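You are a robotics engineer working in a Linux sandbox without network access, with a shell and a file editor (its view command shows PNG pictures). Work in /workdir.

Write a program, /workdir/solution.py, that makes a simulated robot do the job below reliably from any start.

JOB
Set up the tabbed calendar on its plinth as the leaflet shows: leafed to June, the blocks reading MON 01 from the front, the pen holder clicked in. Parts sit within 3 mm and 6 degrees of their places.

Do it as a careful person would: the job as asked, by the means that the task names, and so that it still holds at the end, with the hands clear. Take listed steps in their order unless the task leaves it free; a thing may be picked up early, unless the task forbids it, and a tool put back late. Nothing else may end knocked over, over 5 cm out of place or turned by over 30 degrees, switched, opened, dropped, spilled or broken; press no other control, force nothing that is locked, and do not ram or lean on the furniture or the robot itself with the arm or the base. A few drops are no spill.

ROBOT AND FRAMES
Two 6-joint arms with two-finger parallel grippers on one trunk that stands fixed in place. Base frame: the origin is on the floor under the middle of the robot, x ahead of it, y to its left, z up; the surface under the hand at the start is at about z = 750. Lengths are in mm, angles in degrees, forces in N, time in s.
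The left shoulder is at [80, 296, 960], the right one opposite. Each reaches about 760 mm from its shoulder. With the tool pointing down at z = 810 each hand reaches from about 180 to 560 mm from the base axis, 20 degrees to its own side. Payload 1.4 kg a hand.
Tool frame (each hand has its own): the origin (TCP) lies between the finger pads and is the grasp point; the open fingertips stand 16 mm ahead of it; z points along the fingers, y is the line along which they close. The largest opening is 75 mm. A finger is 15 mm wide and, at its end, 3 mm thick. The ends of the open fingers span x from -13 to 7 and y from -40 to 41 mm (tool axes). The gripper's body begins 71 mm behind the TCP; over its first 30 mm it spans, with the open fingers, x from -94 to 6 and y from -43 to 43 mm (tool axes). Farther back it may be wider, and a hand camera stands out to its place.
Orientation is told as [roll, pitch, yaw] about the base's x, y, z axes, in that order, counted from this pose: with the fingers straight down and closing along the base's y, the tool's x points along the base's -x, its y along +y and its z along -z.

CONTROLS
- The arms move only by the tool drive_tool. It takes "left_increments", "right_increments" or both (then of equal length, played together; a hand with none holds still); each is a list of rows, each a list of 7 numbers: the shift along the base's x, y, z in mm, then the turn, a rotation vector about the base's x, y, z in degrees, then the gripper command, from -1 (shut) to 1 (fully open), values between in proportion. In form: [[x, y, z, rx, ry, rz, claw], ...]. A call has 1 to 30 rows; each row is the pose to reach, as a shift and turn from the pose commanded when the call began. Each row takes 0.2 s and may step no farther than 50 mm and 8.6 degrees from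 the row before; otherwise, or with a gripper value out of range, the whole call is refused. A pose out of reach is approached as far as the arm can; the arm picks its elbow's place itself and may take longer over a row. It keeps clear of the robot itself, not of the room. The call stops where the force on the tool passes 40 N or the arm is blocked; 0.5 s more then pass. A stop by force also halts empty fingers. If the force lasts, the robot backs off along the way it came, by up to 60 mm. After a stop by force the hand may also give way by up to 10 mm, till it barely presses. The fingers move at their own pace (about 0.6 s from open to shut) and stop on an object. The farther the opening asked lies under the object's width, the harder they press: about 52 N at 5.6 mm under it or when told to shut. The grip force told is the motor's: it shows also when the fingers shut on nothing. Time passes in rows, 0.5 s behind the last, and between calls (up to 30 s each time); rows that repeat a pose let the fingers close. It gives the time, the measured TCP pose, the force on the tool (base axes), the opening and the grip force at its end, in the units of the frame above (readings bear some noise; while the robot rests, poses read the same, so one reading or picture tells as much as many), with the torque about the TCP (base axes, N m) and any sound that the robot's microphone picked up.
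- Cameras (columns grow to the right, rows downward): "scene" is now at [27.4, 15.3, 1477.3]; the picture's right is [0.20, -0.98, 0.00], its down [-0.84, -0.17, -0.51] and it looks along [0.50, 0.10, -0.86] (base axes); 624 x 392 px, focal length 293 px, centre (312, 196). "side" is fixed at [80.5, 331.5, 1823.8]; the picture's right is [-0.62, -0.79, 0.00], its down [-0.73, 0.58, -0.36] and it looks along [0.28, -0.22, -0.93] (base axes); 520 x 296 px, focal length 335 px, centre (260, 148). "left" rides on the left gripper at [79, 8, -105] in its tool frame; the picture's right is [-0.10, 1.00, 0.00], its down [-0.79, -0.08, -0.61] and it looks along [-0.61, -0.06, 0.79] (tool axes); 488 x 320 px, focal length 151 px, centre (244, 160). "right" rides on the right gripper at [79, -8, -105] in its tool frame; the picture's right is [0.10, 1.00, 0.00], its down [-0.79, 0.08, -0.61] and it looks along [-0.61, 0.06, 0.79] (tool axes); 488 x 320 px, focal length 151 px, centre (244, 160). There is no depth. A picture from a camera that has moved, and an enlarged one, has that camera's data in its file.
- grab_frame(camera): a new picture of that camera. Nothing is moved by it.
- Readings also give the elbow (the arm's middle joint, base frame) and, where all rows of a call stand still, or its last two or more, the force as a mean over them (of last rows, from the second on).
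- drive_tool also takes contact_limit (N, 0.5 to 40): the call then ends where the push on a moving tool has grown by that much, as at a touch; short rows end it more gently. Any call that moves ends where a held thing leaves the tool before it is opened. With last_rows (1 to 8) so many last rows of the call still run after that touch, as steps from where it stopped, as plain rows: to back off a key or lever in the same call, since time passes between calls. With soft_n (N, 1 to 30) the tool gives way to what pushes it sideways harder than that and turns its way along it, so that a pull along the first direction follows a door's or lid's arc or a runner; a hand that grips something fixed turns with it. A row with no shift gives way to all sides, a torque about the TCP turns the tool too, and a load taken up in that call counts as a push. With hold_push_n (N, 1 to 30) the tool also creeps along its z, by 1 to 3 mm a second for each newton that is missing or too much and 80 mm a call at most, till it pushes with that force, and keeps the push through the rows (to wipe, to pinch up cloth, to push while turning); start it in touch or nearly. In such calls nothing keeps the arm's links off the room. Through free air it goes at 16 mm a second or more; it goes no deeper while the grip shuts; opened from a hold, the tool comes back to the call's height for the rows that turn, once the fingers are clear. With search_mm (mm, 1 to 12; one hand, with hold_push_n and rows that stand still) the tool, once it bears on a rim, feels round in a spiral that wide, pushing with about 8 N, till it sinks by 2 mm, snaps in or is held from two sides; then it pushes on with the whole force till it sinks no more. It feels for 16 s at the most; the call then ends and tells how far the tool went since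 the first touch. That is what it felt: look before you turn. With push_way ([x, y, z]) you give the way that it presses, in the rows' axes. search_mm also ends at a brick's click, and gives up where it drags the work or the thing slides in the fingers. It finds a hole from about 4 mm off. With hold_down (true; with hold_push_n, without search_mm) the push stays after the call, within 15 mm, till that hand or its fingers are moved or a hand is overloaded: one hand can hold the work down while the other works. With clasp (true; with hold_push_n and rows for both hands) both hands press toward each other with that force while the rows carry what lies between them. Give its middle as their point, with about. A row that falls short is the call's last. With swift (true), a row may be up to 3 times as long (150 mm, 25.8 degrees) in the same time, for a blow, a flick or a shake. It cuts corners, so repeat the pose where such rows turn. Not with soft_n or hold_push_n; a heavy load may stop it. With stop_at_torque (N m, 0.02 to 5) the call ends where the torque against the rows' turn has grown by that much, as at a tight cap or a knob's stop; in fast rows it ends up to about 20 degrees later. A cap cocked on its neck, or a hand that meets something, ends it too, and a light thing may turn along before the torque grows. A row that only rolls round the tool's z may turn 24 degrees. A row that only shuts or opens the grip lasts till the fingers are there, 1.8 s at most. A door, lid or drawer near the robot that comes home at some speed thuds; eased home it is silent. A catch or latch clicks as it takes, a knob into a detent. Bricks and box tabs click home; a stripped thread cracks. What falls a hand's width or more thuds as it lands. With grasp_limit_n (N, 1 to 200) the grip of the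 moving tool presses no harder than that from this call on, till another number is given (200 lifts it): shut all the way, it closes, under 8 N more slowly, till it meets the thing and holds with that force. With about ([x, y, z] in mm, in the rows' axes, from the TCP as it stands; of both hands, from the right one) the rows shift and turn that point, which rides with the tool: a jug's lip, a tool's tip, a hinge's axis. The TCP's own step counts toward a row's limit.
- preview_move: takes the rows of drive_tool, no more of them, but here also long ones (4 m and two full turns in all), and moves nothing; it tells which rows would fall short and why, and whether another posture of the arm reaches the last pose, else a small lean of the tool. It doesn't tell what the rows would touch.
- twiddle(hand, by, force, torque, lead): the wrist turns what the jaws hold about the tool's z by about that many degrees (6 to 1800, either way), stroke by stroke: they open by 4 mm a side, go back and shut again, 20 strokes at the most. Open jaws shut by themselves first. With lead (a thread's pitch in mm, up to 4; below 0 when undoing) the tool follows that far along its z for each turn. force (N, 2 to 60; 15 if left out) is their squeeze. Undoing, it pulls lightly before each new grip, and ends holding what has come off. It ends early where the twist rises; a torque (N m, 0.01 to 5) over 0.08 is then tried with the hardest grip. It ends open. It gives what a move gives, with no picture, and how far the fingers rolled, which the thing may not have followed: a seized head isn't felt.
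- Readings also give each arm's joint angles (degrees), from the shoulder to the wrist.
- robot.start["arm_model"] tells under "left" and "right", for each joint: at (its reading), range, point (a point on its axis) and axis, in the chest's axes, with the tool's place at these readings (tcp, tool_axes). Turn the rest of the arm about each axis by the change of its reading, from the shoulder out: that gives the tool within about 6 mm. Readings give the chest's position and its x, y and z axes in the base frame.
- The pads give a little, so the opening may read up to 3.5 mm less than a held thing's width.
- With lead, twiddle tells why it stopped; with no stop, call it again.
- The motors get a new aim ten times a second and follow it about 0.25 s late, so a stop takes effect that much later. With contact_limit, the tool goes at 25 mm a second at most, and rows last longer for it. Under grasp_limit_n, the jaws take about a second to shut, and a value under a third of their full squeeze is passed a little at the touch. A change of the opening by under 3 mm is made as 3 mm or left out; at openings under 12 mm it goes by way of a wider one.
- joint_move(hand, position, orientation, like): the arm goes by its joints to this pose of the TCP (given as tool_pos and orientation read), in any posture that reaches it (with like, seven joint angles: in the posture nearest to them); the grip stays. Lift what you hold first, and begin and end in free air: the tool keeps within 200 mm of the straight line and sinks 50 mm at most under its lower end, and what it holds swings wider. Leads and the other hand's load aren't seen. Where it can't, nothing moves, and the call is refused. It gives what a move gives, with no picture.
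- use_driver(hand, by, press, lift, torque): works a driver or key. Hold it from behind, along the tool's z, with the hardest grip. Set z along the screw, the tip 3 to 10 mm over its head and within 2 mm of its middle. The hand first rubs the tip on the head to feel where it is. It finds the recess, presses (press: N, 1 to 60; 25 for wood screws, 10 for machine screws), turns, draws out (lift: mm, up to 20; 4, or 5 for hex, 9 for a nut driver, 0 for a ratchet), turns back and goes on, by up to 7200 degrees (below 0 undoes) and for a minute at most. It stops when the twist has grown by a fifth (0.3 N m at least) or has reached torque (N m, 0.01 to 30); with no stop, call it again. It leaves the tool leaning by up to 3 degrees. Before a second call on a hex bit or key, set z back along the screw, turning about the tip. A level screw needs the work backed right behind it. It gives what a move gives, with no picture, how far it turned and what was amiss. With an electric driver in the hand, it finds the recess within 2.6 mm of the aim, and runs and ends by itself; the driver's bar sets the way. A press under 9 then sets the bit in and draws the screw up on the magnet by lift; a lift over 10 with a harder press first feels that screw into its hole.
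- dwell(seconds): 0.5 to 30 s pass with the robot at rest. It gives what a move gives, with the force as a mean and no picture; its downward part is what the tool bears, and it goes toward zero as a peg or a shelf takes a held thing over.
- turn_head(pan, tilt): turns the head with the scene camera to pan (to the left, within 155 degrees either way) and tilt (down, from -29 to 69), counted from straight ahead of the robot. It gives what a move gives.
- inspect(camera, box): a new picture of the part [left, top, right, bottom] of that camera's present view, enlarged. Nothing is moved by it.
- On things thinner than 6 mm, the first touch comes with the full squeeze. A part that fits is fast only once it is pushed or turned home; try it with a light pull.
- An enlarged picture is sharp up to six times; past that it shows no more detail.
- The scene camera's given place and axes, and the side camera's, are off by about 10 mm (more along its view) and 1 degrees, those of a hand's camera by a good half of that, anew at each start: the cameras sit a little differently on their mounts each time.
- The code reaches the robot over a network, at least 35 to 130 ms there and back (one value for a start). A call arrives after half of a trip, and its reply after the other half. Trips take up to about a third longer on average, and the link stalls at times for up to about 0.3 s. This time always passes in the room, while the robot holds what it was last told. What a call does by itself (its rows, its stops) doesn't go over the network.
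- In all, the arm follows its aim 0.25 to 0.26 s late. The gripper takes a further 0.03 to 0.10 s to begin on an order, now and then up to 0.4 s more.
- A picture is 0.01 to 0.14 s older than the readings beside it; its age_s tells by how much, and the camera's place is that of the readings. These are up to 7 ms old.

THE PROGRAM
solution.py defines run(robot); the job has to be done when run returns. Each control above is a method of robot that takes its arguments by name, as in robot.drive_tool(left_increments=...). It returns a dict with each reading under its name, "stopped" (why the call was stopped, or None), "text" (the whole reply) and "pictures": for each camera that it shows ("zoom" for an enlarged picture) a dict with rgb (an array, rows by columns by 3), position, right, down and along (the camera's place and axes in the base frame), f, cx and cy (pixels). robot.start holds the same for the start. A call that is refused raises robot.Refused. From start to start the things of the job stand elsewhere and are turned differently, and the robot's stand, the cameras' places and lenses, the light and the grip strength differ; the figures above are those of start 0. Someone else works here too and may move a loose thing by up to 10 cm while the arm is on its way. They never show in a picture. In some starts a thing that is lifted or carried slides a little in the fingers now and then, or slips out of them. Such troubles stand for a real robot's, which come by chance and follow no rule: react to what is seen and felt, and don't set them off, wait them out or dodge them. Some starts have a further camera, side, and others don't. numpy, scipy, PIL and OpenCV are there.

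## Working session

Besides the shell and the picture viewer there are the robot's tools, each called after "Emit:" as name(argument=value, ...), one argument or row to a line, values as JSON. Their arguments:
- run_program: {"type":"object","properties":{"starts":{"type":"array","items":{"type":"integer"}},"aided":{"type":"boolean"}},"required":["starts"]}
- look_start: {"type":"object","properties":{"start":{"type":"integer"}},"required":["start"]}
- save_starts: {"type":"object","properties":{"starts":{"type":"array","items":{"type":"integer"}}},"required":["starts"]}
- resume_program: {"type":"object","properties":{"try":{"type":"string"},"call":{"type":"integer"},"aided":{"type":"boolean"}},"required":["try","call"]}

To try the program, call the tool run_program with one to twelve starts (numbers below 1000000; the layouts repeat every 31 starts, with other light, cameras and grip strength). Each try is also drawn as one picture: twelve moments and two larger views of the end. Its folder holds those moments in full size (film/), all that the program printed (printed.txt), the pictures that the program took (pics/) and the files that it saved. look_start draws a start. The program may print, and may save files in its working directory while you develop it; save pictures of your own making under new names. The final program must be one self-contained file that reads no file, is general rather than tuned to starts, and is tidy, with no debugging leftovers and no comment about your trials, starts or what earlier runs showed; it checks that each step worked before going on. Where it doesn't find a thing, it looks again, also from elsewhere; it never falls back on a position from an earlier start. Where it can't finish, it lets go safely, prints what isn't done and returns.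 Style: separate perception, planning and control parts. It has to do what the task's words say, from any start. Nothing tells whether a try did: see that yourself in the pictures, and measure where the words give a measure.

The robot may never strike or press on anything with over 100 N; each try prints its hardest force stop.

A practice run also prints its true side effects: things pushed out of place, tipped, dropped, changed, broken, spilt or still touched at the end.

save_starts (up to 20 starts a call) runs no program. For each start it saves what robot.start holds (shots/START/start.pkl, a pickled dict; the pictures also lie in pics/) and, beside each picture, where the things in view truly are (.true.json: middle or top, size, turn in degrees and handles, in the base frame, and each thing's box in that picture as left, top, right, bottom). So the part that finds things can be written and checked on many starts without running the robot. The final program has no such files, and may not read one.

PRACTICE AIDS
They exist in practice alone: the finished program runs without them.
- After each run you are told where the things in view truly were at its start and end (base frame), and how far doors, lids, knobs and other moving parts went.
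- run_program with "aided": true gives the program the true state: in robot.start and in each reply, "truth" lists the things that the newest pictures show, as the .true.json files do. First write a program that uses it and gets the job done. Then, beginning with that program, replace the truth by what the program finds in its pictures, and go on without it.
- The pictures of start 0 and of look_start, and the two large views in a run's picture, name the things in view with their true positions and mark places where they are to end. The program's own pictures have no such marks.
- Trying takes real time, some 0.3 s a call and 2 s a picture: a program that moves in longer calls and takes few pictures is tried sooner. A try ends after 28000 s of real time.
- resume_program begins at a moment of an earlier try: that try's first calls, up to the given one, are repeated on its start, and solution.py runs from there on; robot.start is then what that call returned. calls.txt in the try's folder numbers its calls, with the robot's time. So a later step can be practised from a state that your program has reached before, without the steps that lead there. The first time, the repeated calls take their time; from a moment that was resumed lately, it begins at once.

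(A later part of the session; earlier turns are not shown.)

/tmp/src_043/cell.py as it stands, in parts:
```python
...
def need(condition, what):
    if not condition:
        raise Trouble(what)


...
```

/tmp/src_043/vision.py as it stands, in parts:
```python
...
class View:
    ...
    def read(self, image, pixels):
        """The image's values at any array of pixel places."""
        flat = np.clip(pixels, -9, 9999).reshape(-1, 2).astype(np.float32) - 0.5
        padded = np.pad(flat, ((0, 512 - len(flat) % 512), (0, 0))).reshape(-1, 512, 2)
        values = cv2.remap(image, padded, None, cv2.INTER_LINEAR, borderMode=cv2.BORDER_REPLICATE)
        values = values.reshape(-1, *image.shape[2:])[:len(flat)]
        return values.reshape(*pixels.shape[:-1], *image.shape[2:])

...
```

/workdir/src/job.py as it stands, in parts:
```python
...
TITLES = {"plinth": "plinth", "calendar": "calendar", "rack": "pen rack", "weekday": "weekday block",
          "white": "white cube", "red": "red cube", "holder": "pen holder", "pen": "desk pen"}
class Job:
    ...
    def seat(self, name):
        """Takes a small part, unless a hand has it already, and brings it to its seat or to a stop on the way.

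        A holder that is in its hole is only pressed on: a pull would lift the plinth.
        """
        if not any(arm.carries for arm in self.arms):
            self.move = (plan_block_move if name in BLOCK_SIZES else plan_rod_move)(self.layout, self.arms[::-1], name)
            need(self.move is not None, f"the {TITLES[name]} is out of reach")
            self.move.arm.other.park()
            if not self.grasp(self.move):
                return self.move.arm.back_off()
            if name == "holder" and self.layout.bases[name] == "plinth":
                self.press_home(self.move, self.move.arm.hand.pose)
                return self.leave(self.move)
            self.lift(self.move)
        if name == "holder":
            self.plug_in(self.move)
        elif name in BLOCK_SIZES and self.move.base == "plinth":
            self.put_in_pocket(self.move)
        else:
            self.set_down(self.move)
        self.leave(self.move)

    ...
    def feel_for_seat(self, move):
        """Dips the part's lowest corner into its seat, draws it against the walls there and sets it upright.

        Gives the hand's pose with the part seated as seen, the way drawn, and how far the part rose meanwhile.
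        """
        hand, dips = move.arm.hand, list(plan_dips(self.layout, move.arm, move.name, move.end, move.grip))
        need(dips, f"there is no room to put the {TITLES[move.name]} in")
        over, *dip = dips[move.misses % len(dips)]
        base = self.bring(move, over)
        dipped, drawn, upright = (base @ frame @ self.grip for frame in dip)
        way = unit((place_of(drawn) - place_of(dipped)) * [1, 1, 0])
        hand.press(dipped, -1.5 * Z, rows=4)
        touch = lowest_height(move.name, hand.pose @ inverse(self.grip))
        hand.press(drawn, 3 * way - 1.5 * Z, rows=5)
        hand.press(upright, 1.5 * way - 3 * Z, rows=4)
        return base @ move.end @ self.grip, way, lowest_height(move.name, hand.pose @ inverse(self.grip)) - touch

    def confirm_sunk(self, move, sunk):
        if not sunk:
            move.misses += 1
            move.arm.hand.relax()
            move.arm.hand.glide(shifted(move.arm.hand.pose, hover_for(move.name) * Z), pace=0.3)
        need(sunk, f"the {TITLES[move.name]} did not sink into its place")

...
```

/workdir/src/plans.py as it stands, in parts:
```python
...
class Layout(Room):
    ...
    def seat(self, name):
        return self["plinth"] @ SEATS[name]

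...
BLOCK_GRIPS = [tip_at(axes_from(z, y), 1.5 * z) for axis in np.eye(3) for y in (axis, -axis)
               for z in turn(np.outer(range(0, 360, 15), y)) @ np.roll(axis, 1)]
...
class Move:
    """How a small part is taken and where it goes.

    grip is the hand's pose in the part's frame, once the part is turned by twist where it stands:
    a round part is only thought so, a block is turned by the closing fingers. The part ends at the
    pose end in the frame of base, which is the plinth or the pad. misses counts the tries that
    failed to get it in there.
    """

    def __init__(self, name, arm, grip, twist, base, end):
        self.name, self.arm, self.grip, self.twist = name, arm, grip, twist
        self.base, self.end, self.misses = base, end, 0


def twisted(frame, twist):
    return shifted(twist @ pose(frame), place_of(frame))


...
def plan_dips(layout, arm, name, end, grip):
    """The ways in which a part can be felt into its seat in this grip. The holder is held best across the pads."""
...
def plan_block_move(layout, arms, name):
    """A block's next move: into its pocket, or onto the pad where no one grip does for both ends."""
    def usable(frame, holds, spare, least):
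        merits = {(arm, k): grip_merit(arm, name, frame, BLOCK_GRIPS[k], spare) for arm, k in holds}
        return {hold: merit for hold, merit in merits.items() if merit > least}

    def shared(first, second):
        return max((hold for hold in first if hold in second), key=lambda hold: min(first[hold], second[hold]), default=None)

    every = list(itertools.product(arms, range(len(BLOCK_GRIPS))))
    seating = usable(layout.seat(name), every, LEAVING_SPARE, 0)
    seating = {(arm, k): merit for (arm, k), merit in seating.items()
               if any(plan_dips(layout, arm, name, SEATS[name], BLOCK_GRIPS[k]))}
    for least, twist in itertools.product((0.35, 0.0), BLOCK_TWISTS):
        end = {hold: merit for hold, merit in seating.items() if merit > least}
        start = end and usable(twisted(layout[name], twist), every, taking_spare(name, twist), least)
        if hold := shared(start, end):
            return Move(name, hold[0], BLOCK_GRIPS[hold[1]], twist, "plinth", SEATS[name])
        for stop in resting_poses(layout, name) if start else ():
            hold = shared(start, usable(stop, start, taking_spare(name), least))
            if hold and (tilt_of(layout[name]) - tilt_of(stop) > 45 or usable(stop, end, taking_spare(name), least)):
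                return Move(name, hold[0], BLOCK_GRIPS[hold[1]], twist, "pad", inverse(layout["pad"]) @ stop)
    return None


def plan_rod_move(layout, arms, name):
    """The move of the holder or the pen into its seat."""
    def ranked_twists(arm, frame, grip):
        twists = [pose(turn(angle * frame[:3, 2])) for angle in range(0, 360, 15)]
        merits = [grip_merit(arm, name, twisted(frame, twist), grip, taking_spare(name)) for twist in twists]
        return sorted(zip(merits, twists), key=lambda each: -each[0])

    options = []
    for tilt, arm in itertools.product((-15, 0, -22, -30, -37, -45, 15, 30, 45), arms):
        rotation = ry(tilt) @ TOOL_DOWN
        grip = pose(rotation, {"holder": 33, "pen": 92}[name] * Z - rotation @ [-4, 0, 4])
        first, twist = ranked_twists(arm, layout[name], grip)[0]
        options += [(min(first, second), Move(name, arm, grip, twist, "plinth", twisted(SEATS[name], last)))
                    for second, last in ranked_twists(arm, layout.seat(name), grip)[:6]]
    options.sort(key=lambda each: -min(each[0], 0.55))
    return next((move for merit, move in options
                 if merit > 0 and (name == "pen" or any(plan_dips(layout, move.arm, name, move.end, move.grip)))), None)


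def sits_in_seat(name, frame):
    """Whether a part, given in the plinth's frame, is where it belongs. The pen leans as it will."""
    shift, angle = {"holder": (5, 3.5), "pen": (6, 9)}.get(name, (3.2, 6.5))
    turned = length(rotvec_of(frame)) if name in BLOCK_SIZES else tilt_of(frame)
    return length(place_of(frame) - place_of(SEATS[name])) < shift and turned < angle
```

```bash
cd /workdir && python3 - <<'EOF'
p='src/plans.py';s=open(p).read()
s=s.replace('''    pose end in the frame of base, which is the plinth or the pad. misses counts the tries that
    failed to get it in there.
''','''    pose end in the frame of base, which is the plinth or the pad. dips lists the ways in which it
    can be felt into its seat.
''').replace('''base, end):
        self.name''','''base, end, dips=()):
        self.name''').replace("self.base, self.end, self.misses = base, end, 0","self.base, self.end, self.dips = base, end, list(dips)")
s=s.replace('''            return Move(name, hold[0], BLOCK_GRIPS[hold[1]], twist, "plinth", SEATS[name])''','''            arm, grip = hold[0], BLOCK_GRIPS[hold[1]]
            return Move(name, arm, grip, twist, "plinth", SEATS[name], plan_dips(layout, arm, name, SEATS[name], grip))''')
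a=s.index('        options += [(min(first, second), Move');b=s.index('def sits_in_seat')
s=s[:a]+'''        options += [(min(first, second), arm, grip, twist, twisted(SEATS[name], last))
                    for second, last in ranked_twists(arm, layout.seat(name), grip)[:6]]
    for merit, arm, grip, twist, end in sorted(options, key=lambda each: -min(each[0], 0.55)):
        move = Move(name, arm, grip, twist, "plinth", end, plan_dips(layout, arm, name, end, grip) if name == "holder" else ())
        if merit > 0 and (move.dips or name == "pen"):
            return move
    return None


'''+s[b:]
open(p,'w').write(s)
p='src/job.py';s=open(p).read()
s=s.replace('''        hand, dips = move.arm.hand, list(plan_dips(self.layout, move.arm, move.name, move.end, move.grip))
        need(dips, f"there is no room to put the {TITLES[move.name]} in")
        over, *dip = dips[move.misses % len(dips)]
''','''        hand, (over, *dip) = move.arm.hand, move.dips[0]
''').replace('''            move.misses += 1
''','''            move.dips.append(move.dips.pop(0))
''').replace('''elif name in BLOCK_SIZES and self.move.base == "plinth":''','''elif self.move.dips:''')
open(p,'w').write(s)
EOF
./rs; time ./py dev/mock.py 0 15 3; grep -h "TROUBLE" /tmp/runs/mock/log.txt; ./rs 041_start13 282
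```

```text
The calendar is set up.
mock 0 clock 400.6 calls 296 cpu 18
The calendar is set up.
mock 15 clock 373.0 calls 279 cpu 15
The calendar is set up.
mock 3 clock 377.2 calls 278 cpu 21
real	0m54.855s
user	0m54.701s
sys	0m0.300s
```

Emit:
resume_program(
  try="041_start13",
  call=282,
  aided=true,
)

```text
start 13: the program ran to its end; ended at 499 s after 147 calls; force stops 0; side effects: none; picture: runs/045_start13/film.png
truly, at the start (base frame, mm): calendar plinth middle [416.0, -88.0, 764.0], turned -90.0 degrees; date cube middle [418.0, -419.0, 770.0], turned 125.0 degrees; tabbed calendar middle [383.0, 250.0, 794.0], turned -90.0 degrees; weekday block middle [350.0, -368.0, 770.0], turned -169.0 degrees; date cube middle [479.0, -478.0, 770.0], turned 166.0 degrees; desk pen middle [487.0, -380.0, 827.0], turned -90.0 degrees; pen holder middle [488.0, -322.0, 807.0], turned -90.0 degrees; desk pad middle [388.0, -50.0, 752.0], turned -90.0 degrees; back board middle [372.0, 250.0, 792.0], turned to -0.0 degrees (shut 0.0, open 28.0); tabbed january leaf middle [392.0, 248.0, 798.0], turned to -0.0 degrees (shut 0.0, open 329.0); tabbed march leaf middle [393.0, 248.0, 798.0], turned to -0.0 degrees (shut 0.0, open 329.0); tabbed may leaf middle [393.0, 248.0, 797.0], turned to -0.0 degrees (shut 0.0, open 329.0); tabbed july leaf middle [393.0, 248.0, 797.0], turned to -0.0 degrees (shut 0.0, open 329.0); tabbed september leaf middle [394.0, 248.0, 796.0], turned to -0.0 degrees (shut 0.0, open 329.0); tabbed november leaf middle [394.0, 248.0, 796.0], turned to -0.0 degrees (shut 0.0, open 329.0); tabbed february leaf middle [392.0, 252.0, 798.0], turned to -0.0 degrees (shut 0.0, open 329.0)
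truly, at the end (base frame, mm): calendar plinth middle [416.0, -87.0, 764.0], turned -90.0 degrees; date cube middle [353.0, -64.0, 782.0], turned -90.0 degrees; tabbed calendar middle [428.0, -68.0, 855.0], turned -91.0 degrees; weekday block middle [353.0, -7.0, 782.0], turned -90.0 degrees; date cube middle [353.0, -106.0, 782.0], turned -90.0 degrees; desk pen middle [358.0, -224.0, 847.0], turned 138.0 degrees; pen holder middle [361.0, -222.0, 792.0], turned 133.0 degrees; drilled block middle [485.0, -349.0, 772.0], turned -89.0 degrees; pen middle [390.0, -710.0, 755.0], turned -10.0 degrees; memo block middle [409.0, 251.0, 773.0], turned -92.0 degrees; pen middle [350.0, -755.0, 755.0], turned 5.0 degrees; highlighter middle [370.0, -805.0, 759.0], turned -4.0 degrees
truly, parts that move: back board turns from 0 (shut) to 28 (open) degrees: -0 at the start, -0 to 28 on the way, 28 at the end; tabbed january leaf turns from 0 (shut) to 329 (open) degrees: -0 at the start, -0 to 329.2 on the way, 329.2 at the end; tabbed march leaf turns from 0 (shut) to 329 (open) degrees: -0 at the start, -0 to 329.2 on the way, 329.2 at the end; tabbed may leaf turns from 0 (shut) to 329 (open) degrees: -0 at the start, -0 to 329.2 on the way, 329.2 at the end; tabbed july leaf turns from 0 (shut) to 329 (open) degrees: -0 at the start, -0 to -0 on the way, -0 at the end; tabbed september leaf turns from 0 (shut) to 329 (open) degrees: -0 at the start, -0 to -0 on the way, -0 at the end; tabbed november leaf turns from 0 (shut) to 329 (open) degrees: -0 at the start, -0 to -0 on the way, -0 at the end; tabbed february leaf turns from 0 (shut) to 329 (open) degrees: -0 at the start, -0 to 329.2 on the way, 329.2 at the end
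Trouble: the pen holder is out of reach.
Trouble: the pen holder is out of reach.
['seating the pen holder']
```

```bash
cd /workdir && ./sm 045 | tail -n +7; ./tr 045_start13 1 70 | grep -v "settle" | tail -n +9; ./rs 041_start13 325
```

```text
is_seated_red True [0.8 -0.9 -0.2 -2.8 0.9 -0.3] call 12
hover holder right true-believed [0.3 -0.1 0.4] tilt 15 15 toolz [0. 0.2 -1. ] grip [-0.5 0.1 -2.2 -0.3 0.1 -0. ] call 35
is_seated_holder True [0.3 -0.1 3.6 1.7 -1. -0. ] call 52
hover pen right true-believed [1.3 -0.9 -2.1] tilt 2 0 toolz [0.2 0.1 -1. ] grip [2.5 0.2 -3.3 -0.1 0.4 -0. ] call 74
is_seated_pen False [1. 1.6 11. 5.3 -1.5 -0. ] call 83
is_seated_pen False [0.6 1.3 7.4 3.5 -0. -0. ] call 94
hover pen right true-believed [3.1 -0.5 -2.1] tilt 2 0 toolz [0.1 0.1 -1. ] grip [11.1 0.2 -1.9 -0.1 5.6 -0. ] call 116
is_seated_pen True [1.3 -0.3 2.3 3.3 1.5 -0. ] call 125
shows_june True [-1.4 -0.1 0. ] m5 call 126 t 487.8 cube[-0.3 -0.6 -0.3] 0/0 cale[-1.4 0.7 -0.8] -1/76 bloc[-0.4 -0.6 -0.3] 0/0 cube[0.7 -0.6 -0.3] 0/0 pen[2.9 -4.6 1. ] 
calendar_is_centred True [-1.4 -0.2 0. ] m5 call 127 t 487.8 cube[-0.3 -0.6 -0.3] 0/0 cale[-1.4 0.7 -0.8] -1/76 bloc[-0.4 -0.6 -0.3] 0/0 cube[0.7 -0.6 -0.3] 0/0 pen[2.9 -
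is_seated_weekday True [-0.6 -0.7 0.4 -3.5 4.6 2.4] call 129
is_seated_white True [-0.3 -0.9 0.3 0.7 -0.4 -0.2] call 131
is_seated_red True [0.8 -0.9 -0.3 -2.8 0.8 -0.3] call 133
is_seated_holder False [0.3 0. 4.4 4.3 0.1 -0. ] call 136
TROUBLE seat_holder the pen holder is out of reach call 136 t 487.8 [0.0, 29.9]
is_seated_holder False [0.3 0. 4.3 4.3 0.1 -0. ] call 140
TROUBLE seat_holder the pen holder is out of reach call 140 t 487.8 [0.0, 29.9]
is_seated_holder False [0.3 0. 4.3 4.3 0. -0. ] call 144
is_seated_pen True [1.3 -0.3 2.2 3.3 1.5 -0. ] call 147
END cube[-0.3 -0.6 -0.3] 0/0 cale[-1.4 0.7 -0.8] -1/76 bloc[-0.4 -0.6 -0.3] 0/0 cube[0.7 -0.6 -0.3] 0/0 pen[2.9 -4.6 1. ] -132/3 hold[0.9 -1.6 1. ] -137/3
25 373.3 r 18 bring/go [383.9, -245.7, 873.8] [2.3, -2.4, -46.5] w 17.7 52.3 F [1.1, -1.4, -1.0] 
26 376.1 r 11 bring/go [365.8, -215.2, 844.2] [2.7, 0.2, -91.1] w 17.7 51.6 F [-0.2, -1.3, 0.7] 
30 379.2 r 8 bring/glide [360.5, -219.4, 826.2] [17.2, 0.8, -91.0] w 17.7 52.3 F [3.3, -0.2, 0.4] 
35 382.4 r 1 bring/glide [361.2, -218.3, 820.0] [17.3, 1.1, -90.6] w 17.7 51.8 F [-0.2, 0.9, 1.3] 
36 383.8 r 4 press/press [357.8, -218.9, 810.2] [16.8, 0.9, -90.6] w 17.7 52.0 F [-1.4, -0.9, 6.9] 
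 pressed [-0. -0. -1.5] off goal [-3.5 -0.3 0.6 -0.3 0.6 0.2] true [0.9 -4.6 36. ] (-136.0, 15)
37 385.4 r 5 press/press [351.6, -217.4, 809.7] [18.1, 1.4, -90.2] w 17.7 52.4 F [6.4, -0.9, 1.3] 
 pressed [-3. 0. -1.5] off goal [2.4 1.1 0.2 0.1 -0.7 0.5] true [0.9 -7.6 35. ] (-136.0, 16)
38 386.7 r 4 press/press [361.5, -219.1, 806.7] [2.7, 0.8, -90.6] w 17.7 52.3 F [-2.2, -1.2, 3.7] 
 pressed [-1.5 0. -3. ] off goal [1.2 -0.3 1.4 -0.1 -0.1 0.2] true [0.9 -0.6 35. ] (-135.0, 1)
39 387.9 r 3 press/press [362.8, -221.4, 802.6] [3.0, 0.4, -90.8] w 17.7 51.8 F [-1.6, -0.2, 11.6] 
 pressed [-0. -0. -7.] off goal [0.5 -2.3 2.7 -0.5 -0.4 0. ] true [0.9 -0.6 32. ] (-135.0, 1)
40 388.7 r 1 press/press [361.1, -220.0, 798.6] [2.6, 0.3, -90.7] w 17.7 52.4 F [1.1, -0.5, 8.8] snap
 pressed [-0. -0. -11.] off goal [-1.2 -0.9 -1.1 -0.6 -0. 0.1] true [0.9 -0.6 29. ] (-135.0, 1)
41 389.5 r 1 press_home/relax [363.0, -218.9, 800.2] [3.0, 0.6, -90.7] w 17.7 52.0 F [1.2, -0.4, -0.2] 
42 390.8 r 1 press_home/open_to [363.2, -219.4, 800.1] [3.0, 0.6, -90.8] w 18.4 7.0 F [-1.3, 0.1, 1.0] 
43 392.3 r 2 press/press [363.2, -218.6, 794.9] [2.8, 0.5, -90.5] w 18.4 4.6 F [-1.0, -2.2, 11.3] 
 pressed [-0. -0. -5.] off goal [0.2 0.3 6.8 -0.1 0.2 0.2] true [0.9 0.4 28. ] (-137.0, 0)
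44 393.3 r 2 press/press [362.9, -219.7, 793.5] [2.7, 0.4, -90.6] w 18.4 5.0 F [-0.8, -0.7, 19.0] 
 pressed [-0. -0. -12.] off goal [-0.1 -0.8 5.4 -0.2 0.3 0.1] true [0.9 0.4 28. ] (-137.0, 0)
45 394.3 r 2 press/press [359.1, -219.7, 790.5] [2.1, 0.2, -90.5] w 18.4 4.1 F [1.6, -0.1, 26.3] 
 pressed [-0. -0. -20.] off goal [-4. -0.8 2.6 -0.4 0.9 0.2] true [0.9 0.4 28. ] (-137.0, 0)
46 395.2 r 2 leave/relax [363.3, -218.8, 795.6] [2.9, 0.8, -90.6] w 18.4 4.1 F [-0.6, -1.5, 9.8] 
47 397.5 r 1 leave/open_to [364.0, -219.0, 797.0] [3.0, 0.9, -90.7] w 37.5 0.0 F [-0.2, -0.5, 0.4] 
48 398.8 r 4 leave/glide [362.4, -219.0, 843.3] [2.9, 0.9, -90.6] w 37.5 0.0 F [0.0, -0.1, -2.2] 
49 402.1 r 13 park/go [253.9, -496.2, 1013.1] [-2.4, -2.2, -0.2] w 37.5 0.1 F [1.5, 0.1, -1.4] 
56 407.6 r 1 grasp/open_to [253.8, -496.9, 1013.5] [-2.4, -2.3, 0.0] w 34.5 0.0 F [1.5, 0.8, -1.7] 
57 410.9 r 12 grasp/go [492.4, -378.8, 928.4] [5.0, -15.5, -75.4] w 34.5 0.1 F [-0.4, -1.2, -0.2] 
60 412.0 r 2 close_in/glide [486.1, -381.7, 894.1] [3.9, -16.4, -74.9] w 34.5 0.0 F [3.6, -0.7, 0.6] 
62 414.0 r 3 close_in/glide [484.2, -381.4, 856.2] [4.2, -16.4, -75.0] w 34.5 0.0 F [-0.4, -0.6, 1.8] 
65 416.7 r 1 grasp/open_to [486.8, -380.3, 858.4] [4.5, -16.6, -74.9] w 9.0 52.4 F [-0.1, -0.3, 1.5] 
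66 418.4 r 6 lift/glide [485.3, -381.0, 927.8] [4.2, -16.5, -74.9] w 9.0 52.2 F [-1.1, -0.5, -4.0] 
68 420.9 r 9 bring/go [362.9, -216.2, 945.2] [3.1, -15.6, -62.1] w 9.0 51.9 F [4.6, 0.8, 1.8] 
```

Emit:
resume_program(
  try="041_start13",
  call=325,
  aided=true,
)

```text
start 13: the program ran to its end; ended at 523 s after 113 calls; force stops 0; side effects: none; picture: runs/046_start13/film.png
truly, at the start (base frame, mm): calendar plinth middle [416.0, -88.0, 764.0], turned -90.0 degrees; date cube middle [418.0, -419.0, 770.0], turned 125.0 degrees; tabbed calendar middle [383.0, 250.0, 794.0], turned -90.0 degrees; weekday block middle [350.0, -368.0, 770.0], turned -169.0 degrees; date cube middle [479.0, -478.0, 770.0], turned 166.0 degrees; desk pen middle [487.0, -380.0, 827.0], turned -90.0 degrees; pen holder middle [488.0, -322.0, 807.0], turned -90.0 degrees; desk pad middle [388.0, -50.0, 752.0], turned -90.0 degrees; back board middle [372.0, 250.0, 792.0], turned to -0.0 degrees (shut 0.0, open 28.0); tabbed january leaf middle [392.0, 248.0, 798.0], turned to -0.0 degrees (shut 0.0, open 329.0); tabbed march leaf middle [393.0, 248.0, 798.0], turned to -0.0 degrees (shut 0.0, open 329.0); tabbed may leaf middle [393.0, 248.0, 797.0], turned to -0.0 degrees (shut 0.0, open 329.0); tabbed july leaf middle [393.0, 248.0, 797.0], turned to -0.0 degrees (shut 0.0, open 329.0); tabbed september leaf middle [394.0, 248.0, 796.0], turned to -0.0 degrees (shut 0.0, open 329.0); tabbed november leaf middle [394.0, 248.0, 796.0], turned to -0.0 degrees (shut 0.0, open 329.0); tabbed february leaf middle [392.0, 252.0, 798.0], turned to -0.0 degrees (shut 0.0, open 329.0)
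truly, at the end (base frame, mm): calendar plinth middle [416.0, -87.0, 764.0], turned -90.0 degrees; date cube middle [353.0, -64.0, 782.0], turned -90.0 degrees; tabbed calendar middle [428.0, -68.0, 855.0], turned -91.0 degrees; weekday block middle [353.0, -7.0, 782.0], turned -90.0 degrees; date cube middle [353.0, -106.0, 782.0], turned -90.0 degrees; desk pen middle [487.0, -380.0, 827.0], turned -90.0 degrees; pen holder middle [363.0, -226.0, 795.0], turned 142.0 degrees; pen middle [390.0, -710.0, 755.0], turned -10.0 degrees; drilled block middle [488.0, -350.0, 772.0], turned -90.0 degrees; memo block middle [409.0, 251.0, 773.0], turned -92.0 degrees; pen middle [350.0, -755.0, 755.0], turned 5.0 degrees; highlighter middle [370.0, -805.0, 759.0], turned -4.0 degrees
truly, parts that move: back board turns from 0 (shut) to 28 (open) degrees: -0 at the start, -0 to 28 on the way, 28 at the end; tabbed january leaf turns from 0 (shut) to 329 (open) degrees: -0 at the start, -0 to 329.2 on the way, 329.2 at the end; tabbed march leaf turns from 0 (shut) to 329 (open) degrees: -0 at the start, -0 to 329.2 on the way, 329.2 at the end; tabbed may leaf turns from 0 (shut) to 329 (open) degrees: -0 at the start, -0 to -0 on the way, -0 at the end; tabbed july leaf turns from 0 (shut) to 329 (open) degrees: -0 at the start, -0 to -0 on the way, -0 at the end; tabbed september leaf turns from 0 (shut) to 329 (open) degrees: -0 at the start, -0 to -0 on the way, -0 at the end; tabbed november leaf turns from 0 (shut) to 329 (open) degrees: -0 at the start, -0 to -0 on the way, -0 at the end; tabbed february leaf turns from 0 (shut) to 329 (open) degrees: -0 at the start, -0 to 329.2 on the way, 329.2 at the end
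Trouble: the pen holder is not where it was.
Trouble: the pen holder is not where it was.
Trouble: the pen holder is not where it was.
Trouble: the pen holder is not where it was.
Trouble: the pen holder is not where it was.
Trouble: the pen holder is not where it was.
['seating the pen holder', 'seating the desk pen']
```

```bash
cd /workdir && ./sm 046 | tail -n +7; ./tr 046_start13 1 70 | grep -v "settle" | head -60
```

```text
is_seated_red True [0.8 -0.9 -0.2 -2.6 0.8 -0.5] call 12
is_seated_holder False [0.6 0.1 7.5 -0.5 8.7 0. ] call 15
TROUBLE seat_holder the pen holder is not where it was call 18 t 412.3 [0.0, 42.1]
is_seated_holder False [0.6 0.1 7.5 -0.4 8.8 0. ] call 27
TROUBLE seat_holder the pen holder is not where it was call 30 t 427.1 [0.0, 42.1]
is_seated_holder False [0.7 0. 7.4 -0.5 8.8 0. ] call 39
TROUBLE seat_holder the pen holder is not where it was call 42 t 441.7 [0.0, 42.1]
is_seated_holder False [0.6 0.1 7.3 -0.5 8.8 0. ] call 51
TROUBLE seat_holder the pen holder is not where it was call 54 t 456.2 [0.0, 42.1]
is_seated_holder False [0.5 0.1 7.6 -0.4 8.8 0. ] call 63
TROUBLE seat_holder the pen holder is not where it was call 66 t 470.9 [0.0, 42.1]
is_seated_holder False [0.6 0.1 7.6 -0.4 8.8 0. ] call 75
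TROUBLE seat_holder the pen holder is not where it was call 78 t 485.7 [0.0, 42.1]
is_seated_holder False [0.6 0.1 7.6 -0.4 8.8 0. ] call 87
is_seated_holder False [0.5 0.1 6.9 1. 8.2 0. ] call 113
END cube[-0.3 -0.6 -0.3] 0/0 cale[-1.4 0.7 -0.8] -1/76 bloc[-0.4 -0.6 -0.3] 0/0 cube[0.7 -0.6 -0.3] 0/0 hold[4.9 0.4 4. ] -128/10
1 399.8 l 2 do/swing [244.8, 491.1, 1012.3] [-0.3, -0.5, 1.5] w 0.0 40.2 F [-2.5, -2.6, -1.9] 
2 400.7 r 2 do/swing [254.6, -495.6, 1011.5] [-2.1, -2.4, -0.1] w 38.2 0.1 F [0.9, 2.0, -0.1] 
16 408.9 r 1 grasp/open_to [254.4, -495.7, 1011.5] [-2.1, -2.4, -0.2] w 42.1 0.0 F [-0.1, 1.7, -2.0] 
17 412.3 r 14 grasp/go [365.3, -224.7, 852.5] [2.2, 9.0, -90.7] w 42.1 0.1 F [1.6, -0.9, 0.8] 
21 413.4 r 1 let_go/relax [365.6, -225.0, 852.3] [2.4, 9.0, -90.6] w 42.1 0.1 F [0.9, 0.0, 0.7] 
22 414.1 r 1 let_go/open_to [365.5, -224.9, 852.3] [2.4, 9.0, -90.6] w 42.1 0.1 F [1.3, -0.7, -0.2] 
23 415.3 r 3 let_go/glide [365.6, -234.2, 900.4] [2.3, 8.8, -90.4] w 42.1 0.1 F [1.5, 0.5, -1.4] 
24 419.1 r 14 park/go [254.9, -495.7, 1013.7] [-2.4, -2.5, -0.1] w 42.1 0.1 F [2.2, 0.0, 1.1] 
28 423.6 r 1 grasp/open_to [254.8, -495.7, 1014.2] [-2.5, -2.6, -0.1] w 42.1 0.0 F [1.3, 0.3, -0.9] 
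29 427.1 r 14 grasp/go [368.3, -224.8, 854.9] [2.3, 8.7, -90.8] w 42.1 0.0 F [1.6, -2.1, 0.9] 
33 428.1 r 1 let_go/relax [368.1, -225.1, 854.6] [2.2, 8.7, -90.8] w 42.1 0.1 F [-1.4, -0.2, -0.2] 
34 428.9 r 1 let_go/open_to [368.1, -225.1, 854.6] [2.2, 8.7, -90.8] w 42.1 0.1 F [-1.0, -0.1, 0.8] 
35 430.1 r 3 let_go/glide [368.0, -234.7, 902.8] [2.1, 8.5, -90.6] w 42.1 0.0 F [-3.0, 0.6, -1.9] 
36 433.6 r 14 park/go [252.9, -493.9, 1013.0] [-2.3, -2.4, -0.4] w 42.1 0.1 F [-0.3, 1.1, -1.9] 
40 438.2 r 1 grasp/open_to [252.7, -494.3, 1013.6] [-2.5, -2.3, -0.4] w 42.1 0.0 F [0.0, 0.5, -1.2] 
41 441.7 r 14 grasp/go [366.7, -222.8, 853.4] [2.2, 8.9, -90.7] w 42.1 0.1 F [0.1, -0.7, 1.8] 
45 442.7 r 1 let_go/relax [366.3, -222.1, 853.2] [2.1, 8.9, -90.6] w 42.1 0.1 F [1.6, -1.2, -0.8] 
46 443.5 r 1 let_go/open_to [366.3, -222.1, 853.2] [2.1, 8.9, -90.6] w 42.1 0.0 F [-0.7, -0.5, 0.0] 
47 444.7 r 3 let_go/glide [364.5, -231.8, 900.6] [2.0, 8.8, -90.4] w 42.1 0.1 F [-2.0, 0.9, -2.2] 
48 448.1 r 14 park/go [254.5, -495.2, 1014.8] [-2.3, -2.4, -0.4] w 42.1 0.0 F [-0.4, 1.6, -2.0] 
52 452.7 r 1 grasp/open_to [254.6, -495.2, 1014.8] [-2.3, -2.4, -0.4] w 42.1 0.1 F [1.0, 0.6, -1.5] 
53 456.2 r 14 grasp/go [367.1, -223.1, 852.6] [2.3, 8.9, -90.6] w 42.1 0.0 F [-1.4, -0.4, 1.5] 
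57 457.4 r 1 let_go/relax [367.4, -223.7, 852.8] [2.3, 8.8, -90.6] w 42.1 0.0 F [0.6, -0.3, 1.5] 
58 458.2 r 1 let_go/open_to [367.3, -223.5, 852.8] [2.3, 8.8, -90.6] w 42.1 0.1 F [0.5, -0.3, 0.3] 
59 459.4 r 3 let_go/glide [366.5, -231.8, 901.4] [2.2, 8.7, -90.3] w 42.1 0.1 F [-0.1, 0.6, -2.0] 
60 462.9 r 14 park/go [254.6, -496.0, 1011.9] [-2.1, -2.4, -0.3] w 42.1 0.1 F [1.5, 0.4, -1.3] 
64 467.5 r 1 grasp/open_to [254.3, -496.3, 1011.9] [-2.1, -2.3, -0.3] w 42.1 0.1 F [0.3, 0.4, -2.3] 
65 470.9 r 14 grasp/go [367.6, -226.3, 854.1] [2.3, 8.8, -90.6] w 42.1 0.1 F [1.8, -0.1, 0.6] 
69 472.2 r 1 let_go/relax [367.5, -226.7, 854.0] [2.3, 8.7, -90.6] w 42.1 0.0 F [0.5, -0.8, -0.4] 
70 473.0 r 1 let_go/open_to [367.8, -227.0, 854.0] [2.3, 8.7, -90.7] w 42.1 0.1 F [-0.3, -0.1, 0.3] 
```

```bash
cd /workdir && ./tr 045_start13 66 122 | grep -v "^ *settled"; grep -n "pen\|measure_grip" runs/045_start13/log.txt | cut -c1-200 | tail -32
```

```text
66 418.4 r 6 lift/glide [485.3, -381.0, 927.8] [4.2, -16.5, -74.9] w 9.0 52.2 F [-1.1, -0.5, -4.0] 
68 420.9 r 9 bring/go [362.9, -216.2, 945.2] [3.1, -15.6, -62.1] w 9.0 51.9 F [4.6, 0.8, 1.8] 
71 422.3 r 3 bring/glide [363.3, -218.2, 923.7] [4.4, -15.8, -61.5] w 9.0 52.3 F [0.0, 1.6, 0.4] 
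72 423.1 r 1 settle/settle [362.2, -218.8, 921.9] [3.8, -15.7, -61.5] w 9.0 52.1 F [-2.1, 0.2, -0.9] 
74 423.9 r 1 bring/glide [362.7, -220.3, 918.1] [3.8, -15.7, -61.7] w 9.0 52.1 F [0.3, 0.7, 1.1] 
75 427.9 r 17 set_down/glide [363.6, -218.3, 877.1] [3.6, -15.7, -61.5] w 9.0 52.1 F [0.6, 1.1, 3.3] 
76 428.7 r 1 press/press [363.8, -219.4, 877.1] [3.6, -15.7, -61.6] w 9.0 52.2 F [2.4, 0.8, 6.3] 
 pressed [-0. -0. -1.5] off goal [0.9 0.3 2.3 0.1 0.2 -0. ] true [1.9 0.4 67. ] (15.0, 2)
77 429.5 r 1 leave/relax [364.1, -218.9, 877.5] [3.7, -15.6, -61.6] w 9.0 52.4 F [1.3, 0.9, 0.8] 
78 430.4 r 1 leave/open_to [364.2, -218.7, 877.4] [3.7, -15.6, -61.6] w 29.9 0.0 F [1.6, 1.0, 0.9] 
79 432.2 r 6 leave/glide [362.9, -219.0, 947.2] [3.6, -15.5, -61.6] w 29.9 0.1 F [-0.7, 0.4, -2.1] 
80 434.8 r 10 park/go [253.3, -494.2, 1012.0] [-1.5, -1.9, -0.1] w 29.9 0.0 F [-1.1, 1.3, -2.8] 
84 439.6 r 1 grasp/open_to [253.4, -494.5, 1012.4] [-1.7, -2.0, -0.1] w 33.8 0.0 F [1.0, 1.5, 0.5] 
85 443.0 r 14 grasp/go [358.8, -221.4, 960.8] [-8.8, -14.4, 91.2] w 33.8 0.1 F [1.2, -0.2, 0.4] 
88 444.0 r 1 let_go/relax [358.7, -221.7, 960.0] [-8.8, -14.3, 91.1] w 33.8 0.0 F [0.0, -0.5, -0.1] 
89 444.9 r 1 let_go/open_to [358.7, -221.7, 960.0] [-8.8, -14.3, 91.1] w 33.8 0.0 F [0.0, -0.2, -0.5] 
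90 446.0 r 3 let_go/glide [352.7, -235.1, 1008.5] [-8.9, -14.3, 90.9] w 33.8 0.1 F [-1.2, 1.6, -2.6] 
91 449.2 r 13 park/go [254.8, -494.4, 1009.9] [-1.8, -2.0, -0.1] w 33.8 0.0 F [-1.5, 2.7, -2.2] 
95 453.9 r 1 grasp/open_to [254.9, -494.5, 1009.9] [-1.8, -2.0, -0.1] w 33.8 0.0 F [-2.1, 2.1, -2.0] 
96 457.3 r 14 grasp/go [360.2, -225.5, 955.8] [-6.6, -15.9, 90.7] w 33.8 0.1 F [2.5, -0.8, 0.5] 
99 458.4 r 2 close_in/glide [348.5, -211.5, 917.6] [-11.0, -12.7, 91.4] w 33.8 0.0 F [4.6, -0.9, 0.8] 
100 459.6 r 3 close_in/glide [347.3, -212.9, 877.9] [-10.7, -12.8, 91.6] w 33.8 0.1 F [0.1, 0.9, 1.3] 
101 460.6 r 1 grasp/open_to [348.8, -212.2, 877.2] [-11.0, -12.8, 91.6] w 7.8 52.0 F [-1.4, -0.6, 2.0] 
102 462.4 r 6 lift/glide [347.6, -212.2, 949.1] [-11.2, -12.9, 91.8] w 8.1 51.9 F [-0.7, 0.1, -2.0] 
104 466.8 r 18 bring/go [333.0, -222.1, 946.3] [0.1, -10.0, -1.4] w 8.1 52.2 F [-3.9, 0.2, -1.3] 
105 469.8 r 12 bring/go [369.2, -222.5, 946.2] [3.0, -11.1, -61.7] w 8.1 52.0 F [-1.4, 0.4, 0.2] 
108 471.1 r 3 bring/glide [368.5, -231.0, 920.3] [2.9, -9.9, -61.5] w 8.1 52.2 F [0.2, 1.7, 0.7] 
109 471.9 r 1 settle/settle [368.7, -231.5, 920.8] [2.9, -10.0, -61.5] w 8.1 51.5 F [-0.6, 0.0, -1.2] 
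110 472.6 r 1 settle/settle [368.4, -229.6, 922.2] [3.2, -10.1, -61.3] w 8.1 52.1 F [0.7, -0.5, -0.5] 
111 473.4 r 1 settle/settle [368.7, -231.3, 922.0] [3.2, -10.1, -61.6] w 8.1 52.7 F [-0.1, 0.7, -0.6] 
113 474.3 r 1 bring/glide [367.8, -229.2, 916.8] [3.4, -10.0, -61.5] w 8.1 52.2 F [2.8, -0.4, 1.0] 
114 475.1 r 1 settle/settle [368.5, -231.1, 917.0] [3.4, -10.1, -61.7] w 8.1 51.7 F [4.1, 1.0, 0.6] 
115 476.0 r 1 settle/settle [367.7, -230.7, 916.9] [3.3, -10.1, -61.4] w 8.1 52.0 F [2.2, 1.8, 1.4] 
116 476.8 r 1 settle/settle [368.0, -229.6, 916.8] [3.4, -10.1, -61.3] w 8.1 51.7 F [1.1, -0.2, -0.7] 
117 480.8 r 17 set_down/glide [367.1, -229.4, 875.6] [3.3, -10.1, -61.3] w 8.1 51.9 F [-0.2, -1.0, 3.8] 
118 481.6 r 1 press/press [367.3, -230.4, 875.4] [3.3, -10.1, -61.5] w 8.1 51.9 F [0.6, -0.5, 3.8] 
 pressed [-0. -0. -1.5] off goal [-0.9 -0.9 1.8 -0.1 -0. -0. ] true [2.9 -1.6 68. ] (-132.0, 2)
119 482.4 r 1 leave/relax [367.7, -230.2, 876.0] [3.3, -10.1, -61.5] w 8.1 52.3 F [1.2, 1.0, 0.9] 
120 483.3 r 1 leave/open_to [367.8, -230.1, 875.7] [3.4, -10.1, -61.5] w 29.9 0.1 F [1.1, 0.9, 1.1] 
121 485.1 r 6 leave/glide [366.7, -230.2, 945.1] [3.3, -10.1, -61.4] w 29.9 0.1 F [-0.6, -0.8, -2.8] 
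122 487.8 r 10 park/go [253.7, -495.2, 1013.1] [-2.3, -2.4, -0.1] w 29.9 0.0 F [2.5, -1.5, -0.1] 
45: [32] measure_grip 0.89 24 [ 0.5  0.  -1.9  0.  -0.4 -0. ] sp [1.6 0.2 1.9]
46: [33] sight_plinth_past_pen 0.98 47 [-2.9 -2.4  0.  -0.  -0.5  0.5] sp [0.3 1.1 1.5]
47: [34] sight_plinth_past_pen 0.8 39 [ 0.4 -1.3  0.2 -0.1 -0.  -0.2] sp [0.3 0.4 0.5]
48:## hover pen right true-believed [ 1.3 -0.9 -2.1] tilt 2 0 toolz [ 0.2  0.1 -1. ] grip [ 2.5  0.2 -3.3 -0.1  0.4 -0. ] call 74
49:## seat_pen None  call 79 t 432.2 
52: [37] sight_rod_pen 0.83 40 [ 1.6 -1.  11.  -1.5 -5.3 -0. ] sp [0.7 0.5 1.7]
53:## is_seated_pen False [ 1.   1.6 11.   5.3 -1.5 -0. ] call 83 t 434.8 cube[-0.3 -0.6 -0.3] 0/0 cale[-1.4  0.7 -0.8] -1/76 bloc[-0.4 -0.6 -0.3] 0/0 cube[ 0.7 -0.6 -0.3] 0/0 pen[2.9 0.4 0. ] 15/3 ho
55: [39] sight_rod_pen 0.94 33 [0.6 1.5 0.9 3.1 0.2 0. ] sp [0.2 0.4 1.4]
56:## seat_pen None  call 90 t 446.0 
59: [42] sight_rod_pen 0.81 38 [ 1.3 -0.6  7.4 -0.1 -3.5 -0. ] sp [0.7 0.5 1.8]
60:## is_seated_pen False [ 0.6  1.3  7.4  3.5 -0.  -0. ] call 94 t 449.2 cube[-0.3 -0.6 -0.3] 0/0 cale[-1.4  0.7 -0.8] -1/76 bloc[-0.4 -0.6 -0.3] 0/0 cube[ 0.7 -0.6 -0.3] 0/0 pen[2.9 0.4 0. ] 15/3 ho
62: [44] sight_rod_pen 0.91 29 [ 0.4  1.5  0.4  3.   0.2 -0. ] sp [0.2 0.4 1.5]
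63: [45] measure_grip 0.89 25 [ 1.6  0.  -0.5 -0.1 -4.7 -0. ] sp [1.6 0.2 2. ]
64: [46] measure_grip 0.92 24 [-0.1 -0.1 -1.7 -0.  -0.9  0. ] sp [1.6 0.3 1.9]
65: [47] sight_plinth_past_pen 0.99 53 [-1.8 -4.9 -0.9  0.4  0.1  0. ] sp [0.3 0.3 1.2]
66: [48] sight_plinth_past_pen 1.0 55 [-0.1  1.  -0.1  0.1 -0.  -0. ] sp [0.2 0.3 0.5]
67:## hover pen right true-believed [ 3.1 -0.5 -2.1] tilt 2 0 toolz [ 0.1  0.1 -1. ] grip [11.1  0.2 -1.9 -0.1  5.6 -0. ] call 116
68:## seat_pen None  call 121 t 485.1 
71: [51] sight_rod_pen 0.88 36 [-0.3 -1.3  2.3  1.4 -3.3 -0. ] sp [0.7 0.5 1.7]
72:## is_seated_pen True [ 1.3 -0.3  2.3  3.3  1.5 -0. ] call 125 t 487.8 cube[-0.3 -0.6 -0.3] 0/0 cale[-1.4  0.7 -0.8] -1/76 bloc[-0.4 -0.6 -0.3] 0/0 cube[ 0.7 -0.6 -0.3] 0/0 pen[ 2.9 -4.6  1. ] -132
75:## shows_june True [-1.4 -0.1  0. ] m5 call 126 t 487.8 cube[-0.3 -0.6 -0.3] 0/0 cale[-1.4  0.7 -0.8] -1/76 bloc[-0.4 -0.6 -0.3] 0/0 cube[ 0.7 -0.6 -0.3] 0/0 pen[ 2.9 -4.6  1. ] -132/3 hold[ 0.9 -1
78:## calendar_is_centred True [-1.4 -0.2  0. ] m5 call 127 t 487.8 cube[-0.3 -0.6 -0.3] 0/0 cale[-1.4  0.7 -0.8] -1/76 bloc[-0.4 -0.6 -0.3] 0/0 cube[ 0.7 -0.6 -0.3] 0/0 pen[ 2.9 -4.6  1. ] -132/3 hol
81:## is_seated_weekday True [-0.6 -0.7  0.4 -3.5  4.6  2.4] call 129 t 487.8 cube[-0.3 -0.6 -0.3] 0/0 cale[-1.4  0.7 -0.8] -1/76 bloc[-0.4 -0.6 -0.3] 0/0 cube[ 0.7 -0.6 -0.3] 0/0 pen[ 2.9 -4.6  1. ] 
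84:## is_seated_white True [-0.3 -0.9  0.3  0.7 -0.4 -0.2] call 131 t 487.8 cube[-0.3 -0.6 -0.3] 0/0 cale[-1.4  0.7 -0.8] -1/76 bloc[-0.4 -0.6 -0.3] 0/0 cube[ 0.7 -0.6 -0.3] 0/0 pen[ 2.9 -4.6  1. ] -1
87:## is_seated_red True [ 0.8 -0.9 -0.3 -2.8  0.8 -0.3] call 133 t 487.8 cube[-0.3 -0.6 -0.3] 0/0 cale[-1.4  0.7 -0.8] -1/76 bloc[-0.4 -0.6 -0.3] 0/0 cube[ 0.7 -0.6 -0.3] 0/0 pen[ 2.9 -4.6  1. ] -132
91:## is_seated_holder False [ 0.3  0.   4.4  4.3  0.1 -0. ] call 136 t 487.8 cube[-0.3 -0.6 -0.3] 0/0 cale[-1.4  0.7 -0.8] -1/76 bloc[-0.4 -0.6 -0.3] 0/0 cube[ 0.7 -0.6 -0.3] 0/0 pen[ 2.9 -4.6  1. ] 
92:## TROUBLE seat_holder the pen holder is out of reach call 136 t 487.8 [0.0, 29.9]
96:## is_seated_holder False [ 0.3  0.   4.3  4.3  0.1 -0. ] call 140 t 487.8 cube[-0.3 -0.6 -0.3] 0/0 cale[-1.4  0.7 -0.8] -1/76 bloc[-0.4 -0.6 -0.3] 0/0 cube[ 0.7 -0.6 -0.3] 0/0 pen[ 2.9 -4.6  1. ] 
97:## TROUBLE seat_holder the pen holder is out of reach call 140 t 487.8 [0.0, 29.9]
101:## is_seated_holder False [ 0.3  0.   4.3  4.3  0.  -0. ] call 144 t 487.8 cube[-0.3 -0.6 -0.3] 0/0 cale[-1.4  0.7 -0.8] -1/76 bloc[-0.4 -0.6 -0.3] 0/0 cube[ 0.7 -0.6 -0.3] 0/0 pen[ 2.9 -4.6  1. ]
104: [75] sight_rod_pen 0.88 36 [-0.3 -1.3  2.2  1.4 -3.3 -0. ] sp [0.7 0.5 1.7]
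105:## is_seated_pen True [ 1.3 -0.3  2.2  3.3  1.5 -0. ] call 147 t 487.8 cube[-0.3 -0.6 -0.3] 0/0 cale[-1.4  0.7 -0.8] -1/76 bloc[-0.4 -0.6 -0.3] 0/0 cube[ 0.7 -0.6 -0.3] 0/0 pen[ 2.9 -4.6  1. ] -13
```

```bash
cd /workdir && ./tr 046_start13 88 113 | grep -v "^ *settled"; grep -n "sight_base" runs/046_start13/log.txt | cut -c1-200 | tail -4
```

```text
88 497.0 r 1 grasp/open_to [254.7, -497.5, 1011.0] [-2.4, -2.4, -0.1] w 42.1 0.0 F [-0.1, 0.4, -2.3] 
89 500.4 r 14 grasp/go [364.0, -225.1, 853.4] [1.9, 9.0, -90.9] w 42.1 0.0 F [0.2, -0.7, 1.7] 
91 501.5 r 1 close_in/glide [362.7, -220.7, 836.1] [2.0, 8.8, -90.3] w 42.1 0.0 F [-2.2, -2.0, 1.5] 
92 502.3 r 1 settle/settle [362.5, -222.8, 836.1] [1.9, 8.8, -90.4] w 42.1 0.0 F [-1.5, 0.9, -0.5] 
93 503.2 r 2 close_in/glide [364.5, -223.2, 811.8] [2.1, 8.8, -90.5] w 42.1 0.1 F [0.5, 0.3, 1.2] 
94 504.2 r 1 grasp/open_to [363.9, -222.9, 811.1] [2.1, 8.8, -90.5] w 17.9 51.7 F [0.8, -0.2, 3.2] 
95 505.0 r 1 press/press [362.2, -223.6, 808.9] [1.7, 8.4, -90.4] w 17.9 52.2 F [-2.9, 0.7, 14.5] 
 pressed [-0. -0. -11.] off goal [-1.7 -0.7 -2.1 -0.4 0.4 0.2] true [5.9 0.4 32. ] (-128.0, 11)
96 505.8 r 1 press/press [362.2, -224.6, 808.3] [1.6, 8.3, -90.6] w 17.9 51.8 F [-0.6, 1.1, 15.5] 
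 pressed [-0. -0. -15.] off goal [-1.8 -1.7 -2.7 -0.5 0.5 0. ] true [5.9 0.4 32. ] (-128.0, 11)
97 506.5 r 1 press/press [361.2, -224.0, 807.9] [1.4, 8.2, -90.5] w 17.9 52.1 F [0.7, 1.5, 17.1] 
 pressed [-0. -0. -19.] off goal [-2.8 -1.1 -3. -0.6 0.7 0.1] true [5.9 0.4 32. ] (-128.0, 11)
98 507.3 r 1 press/press [359.5, -225.2, 806.6] [1.1, 8.2, -90.6] w 17.9 51.7 F [1.0, 2.3, 21.8] 
 pressed [-0. -0. -23.] off goal [-4.5 -2.2 -4.2 -0.6 1. 0.1] true [5.9 0.4 32. ] (-128.0, 11)
99 508.1 r 1 press/press [358.4, -224.0, 805.4] [0.8, 8.1, -90.5] w 17.9 52.4 F [1.3, 0.4, 24.9] 
 pressed [-0. -0. -27.] off goal [-5.6 -1. -5.4 -0.7 1.3 0.2] true [5.9 0.4 32. ] (-128.0, 11)
100 508.9 r 1 press/press [357.2, -225.8, 802.9] [0.3, 8.0, -90.7] w 17.9 51.9 F [2.5, 2.9, 26.6] 
 pressed [-0. -0. -31.] off goal [-6.8 -2.7 -7.7 -0.7 1.8 0.1] true [5.9 0.4 32. ] (-128.0, 11)
101 509.6 r 1 press/press [356.3, -224.1, 801.7] [0.2, 7.9, -90.5] w 17.9 52.1 F [2.7, -0.7, 29.4] 
 pressed [-0. -0. -35.] off goal [-7.7 -1.1 -8.9 -0.8 1.9 0.3] true [5.9 0.4 32. ] (-128.0, 11)
102 510.8 r 3 press_home/relax [362.8, -221.7, 810.4] [1.8, 8.9, -90.2] w 17.9 52.0 F [-2.6, -0.4, 6.9] 
103 511.6 r 1 press_home/open_to [363.1, -222.4, 810.5] [1.8, 8.9, -90.3] w 18.6 6.4 F [-1.6, -0.2, 5.2] 
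104 513.1 r 2 press/press [362.9, -221.6, 798.8] [2.1, 9.1, -90.0] w 18.9 4.7 F [0.4, -0.3, 8.2] 
 pressed [-0. -0. -5.] off goal [0.1 0.1 0.4 0.2 -0.3 0.1] true [4.9 0.4 31. ] (-128.0, 11)
105 514.0 r 2 press/press [361.9, -222.7, 797.4] [1.5, 8.9, -90.3] w 18.9 4.8 F [-1.0, 0.4, 13.4] 
 pressed [-0. -0. -12.] off goal [-0.9 -0.9 -0.8 0. 0.3 -0.1] true [4.9 0.4 31. ] (-128.0, 11)
106 515.0 r 2 press/press [359.7, -221.8, 795.4] [1.2, 8.8, -90.1] w 18.9 4.9 F [1.2, 0.3, 20.9] 
 pressed [-0. -0. -20.] off goal [-3.1 -0.1 -2.8 -0.1 0.6 0.2] true [4.9 0.4 31. ] (-128.0, 10)
107 516.0 r 2 leave/relax [363.4, -220.8, 799.6] [1.9, 9.5, -90.1] w 19.1 4.8 F [-1.0, -0.1, 4.1] 
108 517.4 r 1 leave/open_to [363.7, -220.8, 800.0] [1.9, 9.6, -90.1] w 38.0 0.0 F [-0.4, -0.2, 1.4] 
109 518.8 r 4 leave/glide [362.5, -221.4, 844.0] [1.7, 9.6, -90.2] w 38.0 0.0 F [0.0, 0.4, -2.2] 
110 522.2 r 14 park/go [253.3, -497.5, 1012.9] [-2.2, -2.3, -0.2] w 38.0 0.0 F [2.6, -1.2, 0.3] 
44: [35] sight_base 0.84 14 [-4.5  1.2  0.3  0.1  0.2  0.2] sp [0.8 1.9 3.8]
50: [41] sight_base 1.0 15 [-4.5  0.9  0.4 -0.   0.4  0.2] sp [0.8 1.9 3.9]
56: [47] sight_base 1.0 14 [-4.6  1.1  0.3  0.   0.3  0.2] sp [0.8 1.9 3.9]
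62: [53] sight_base 0.84 16 [-4.8  1.   0.3 -0.   0.5  0.3] sp [0.7 1.9 3.9]
```

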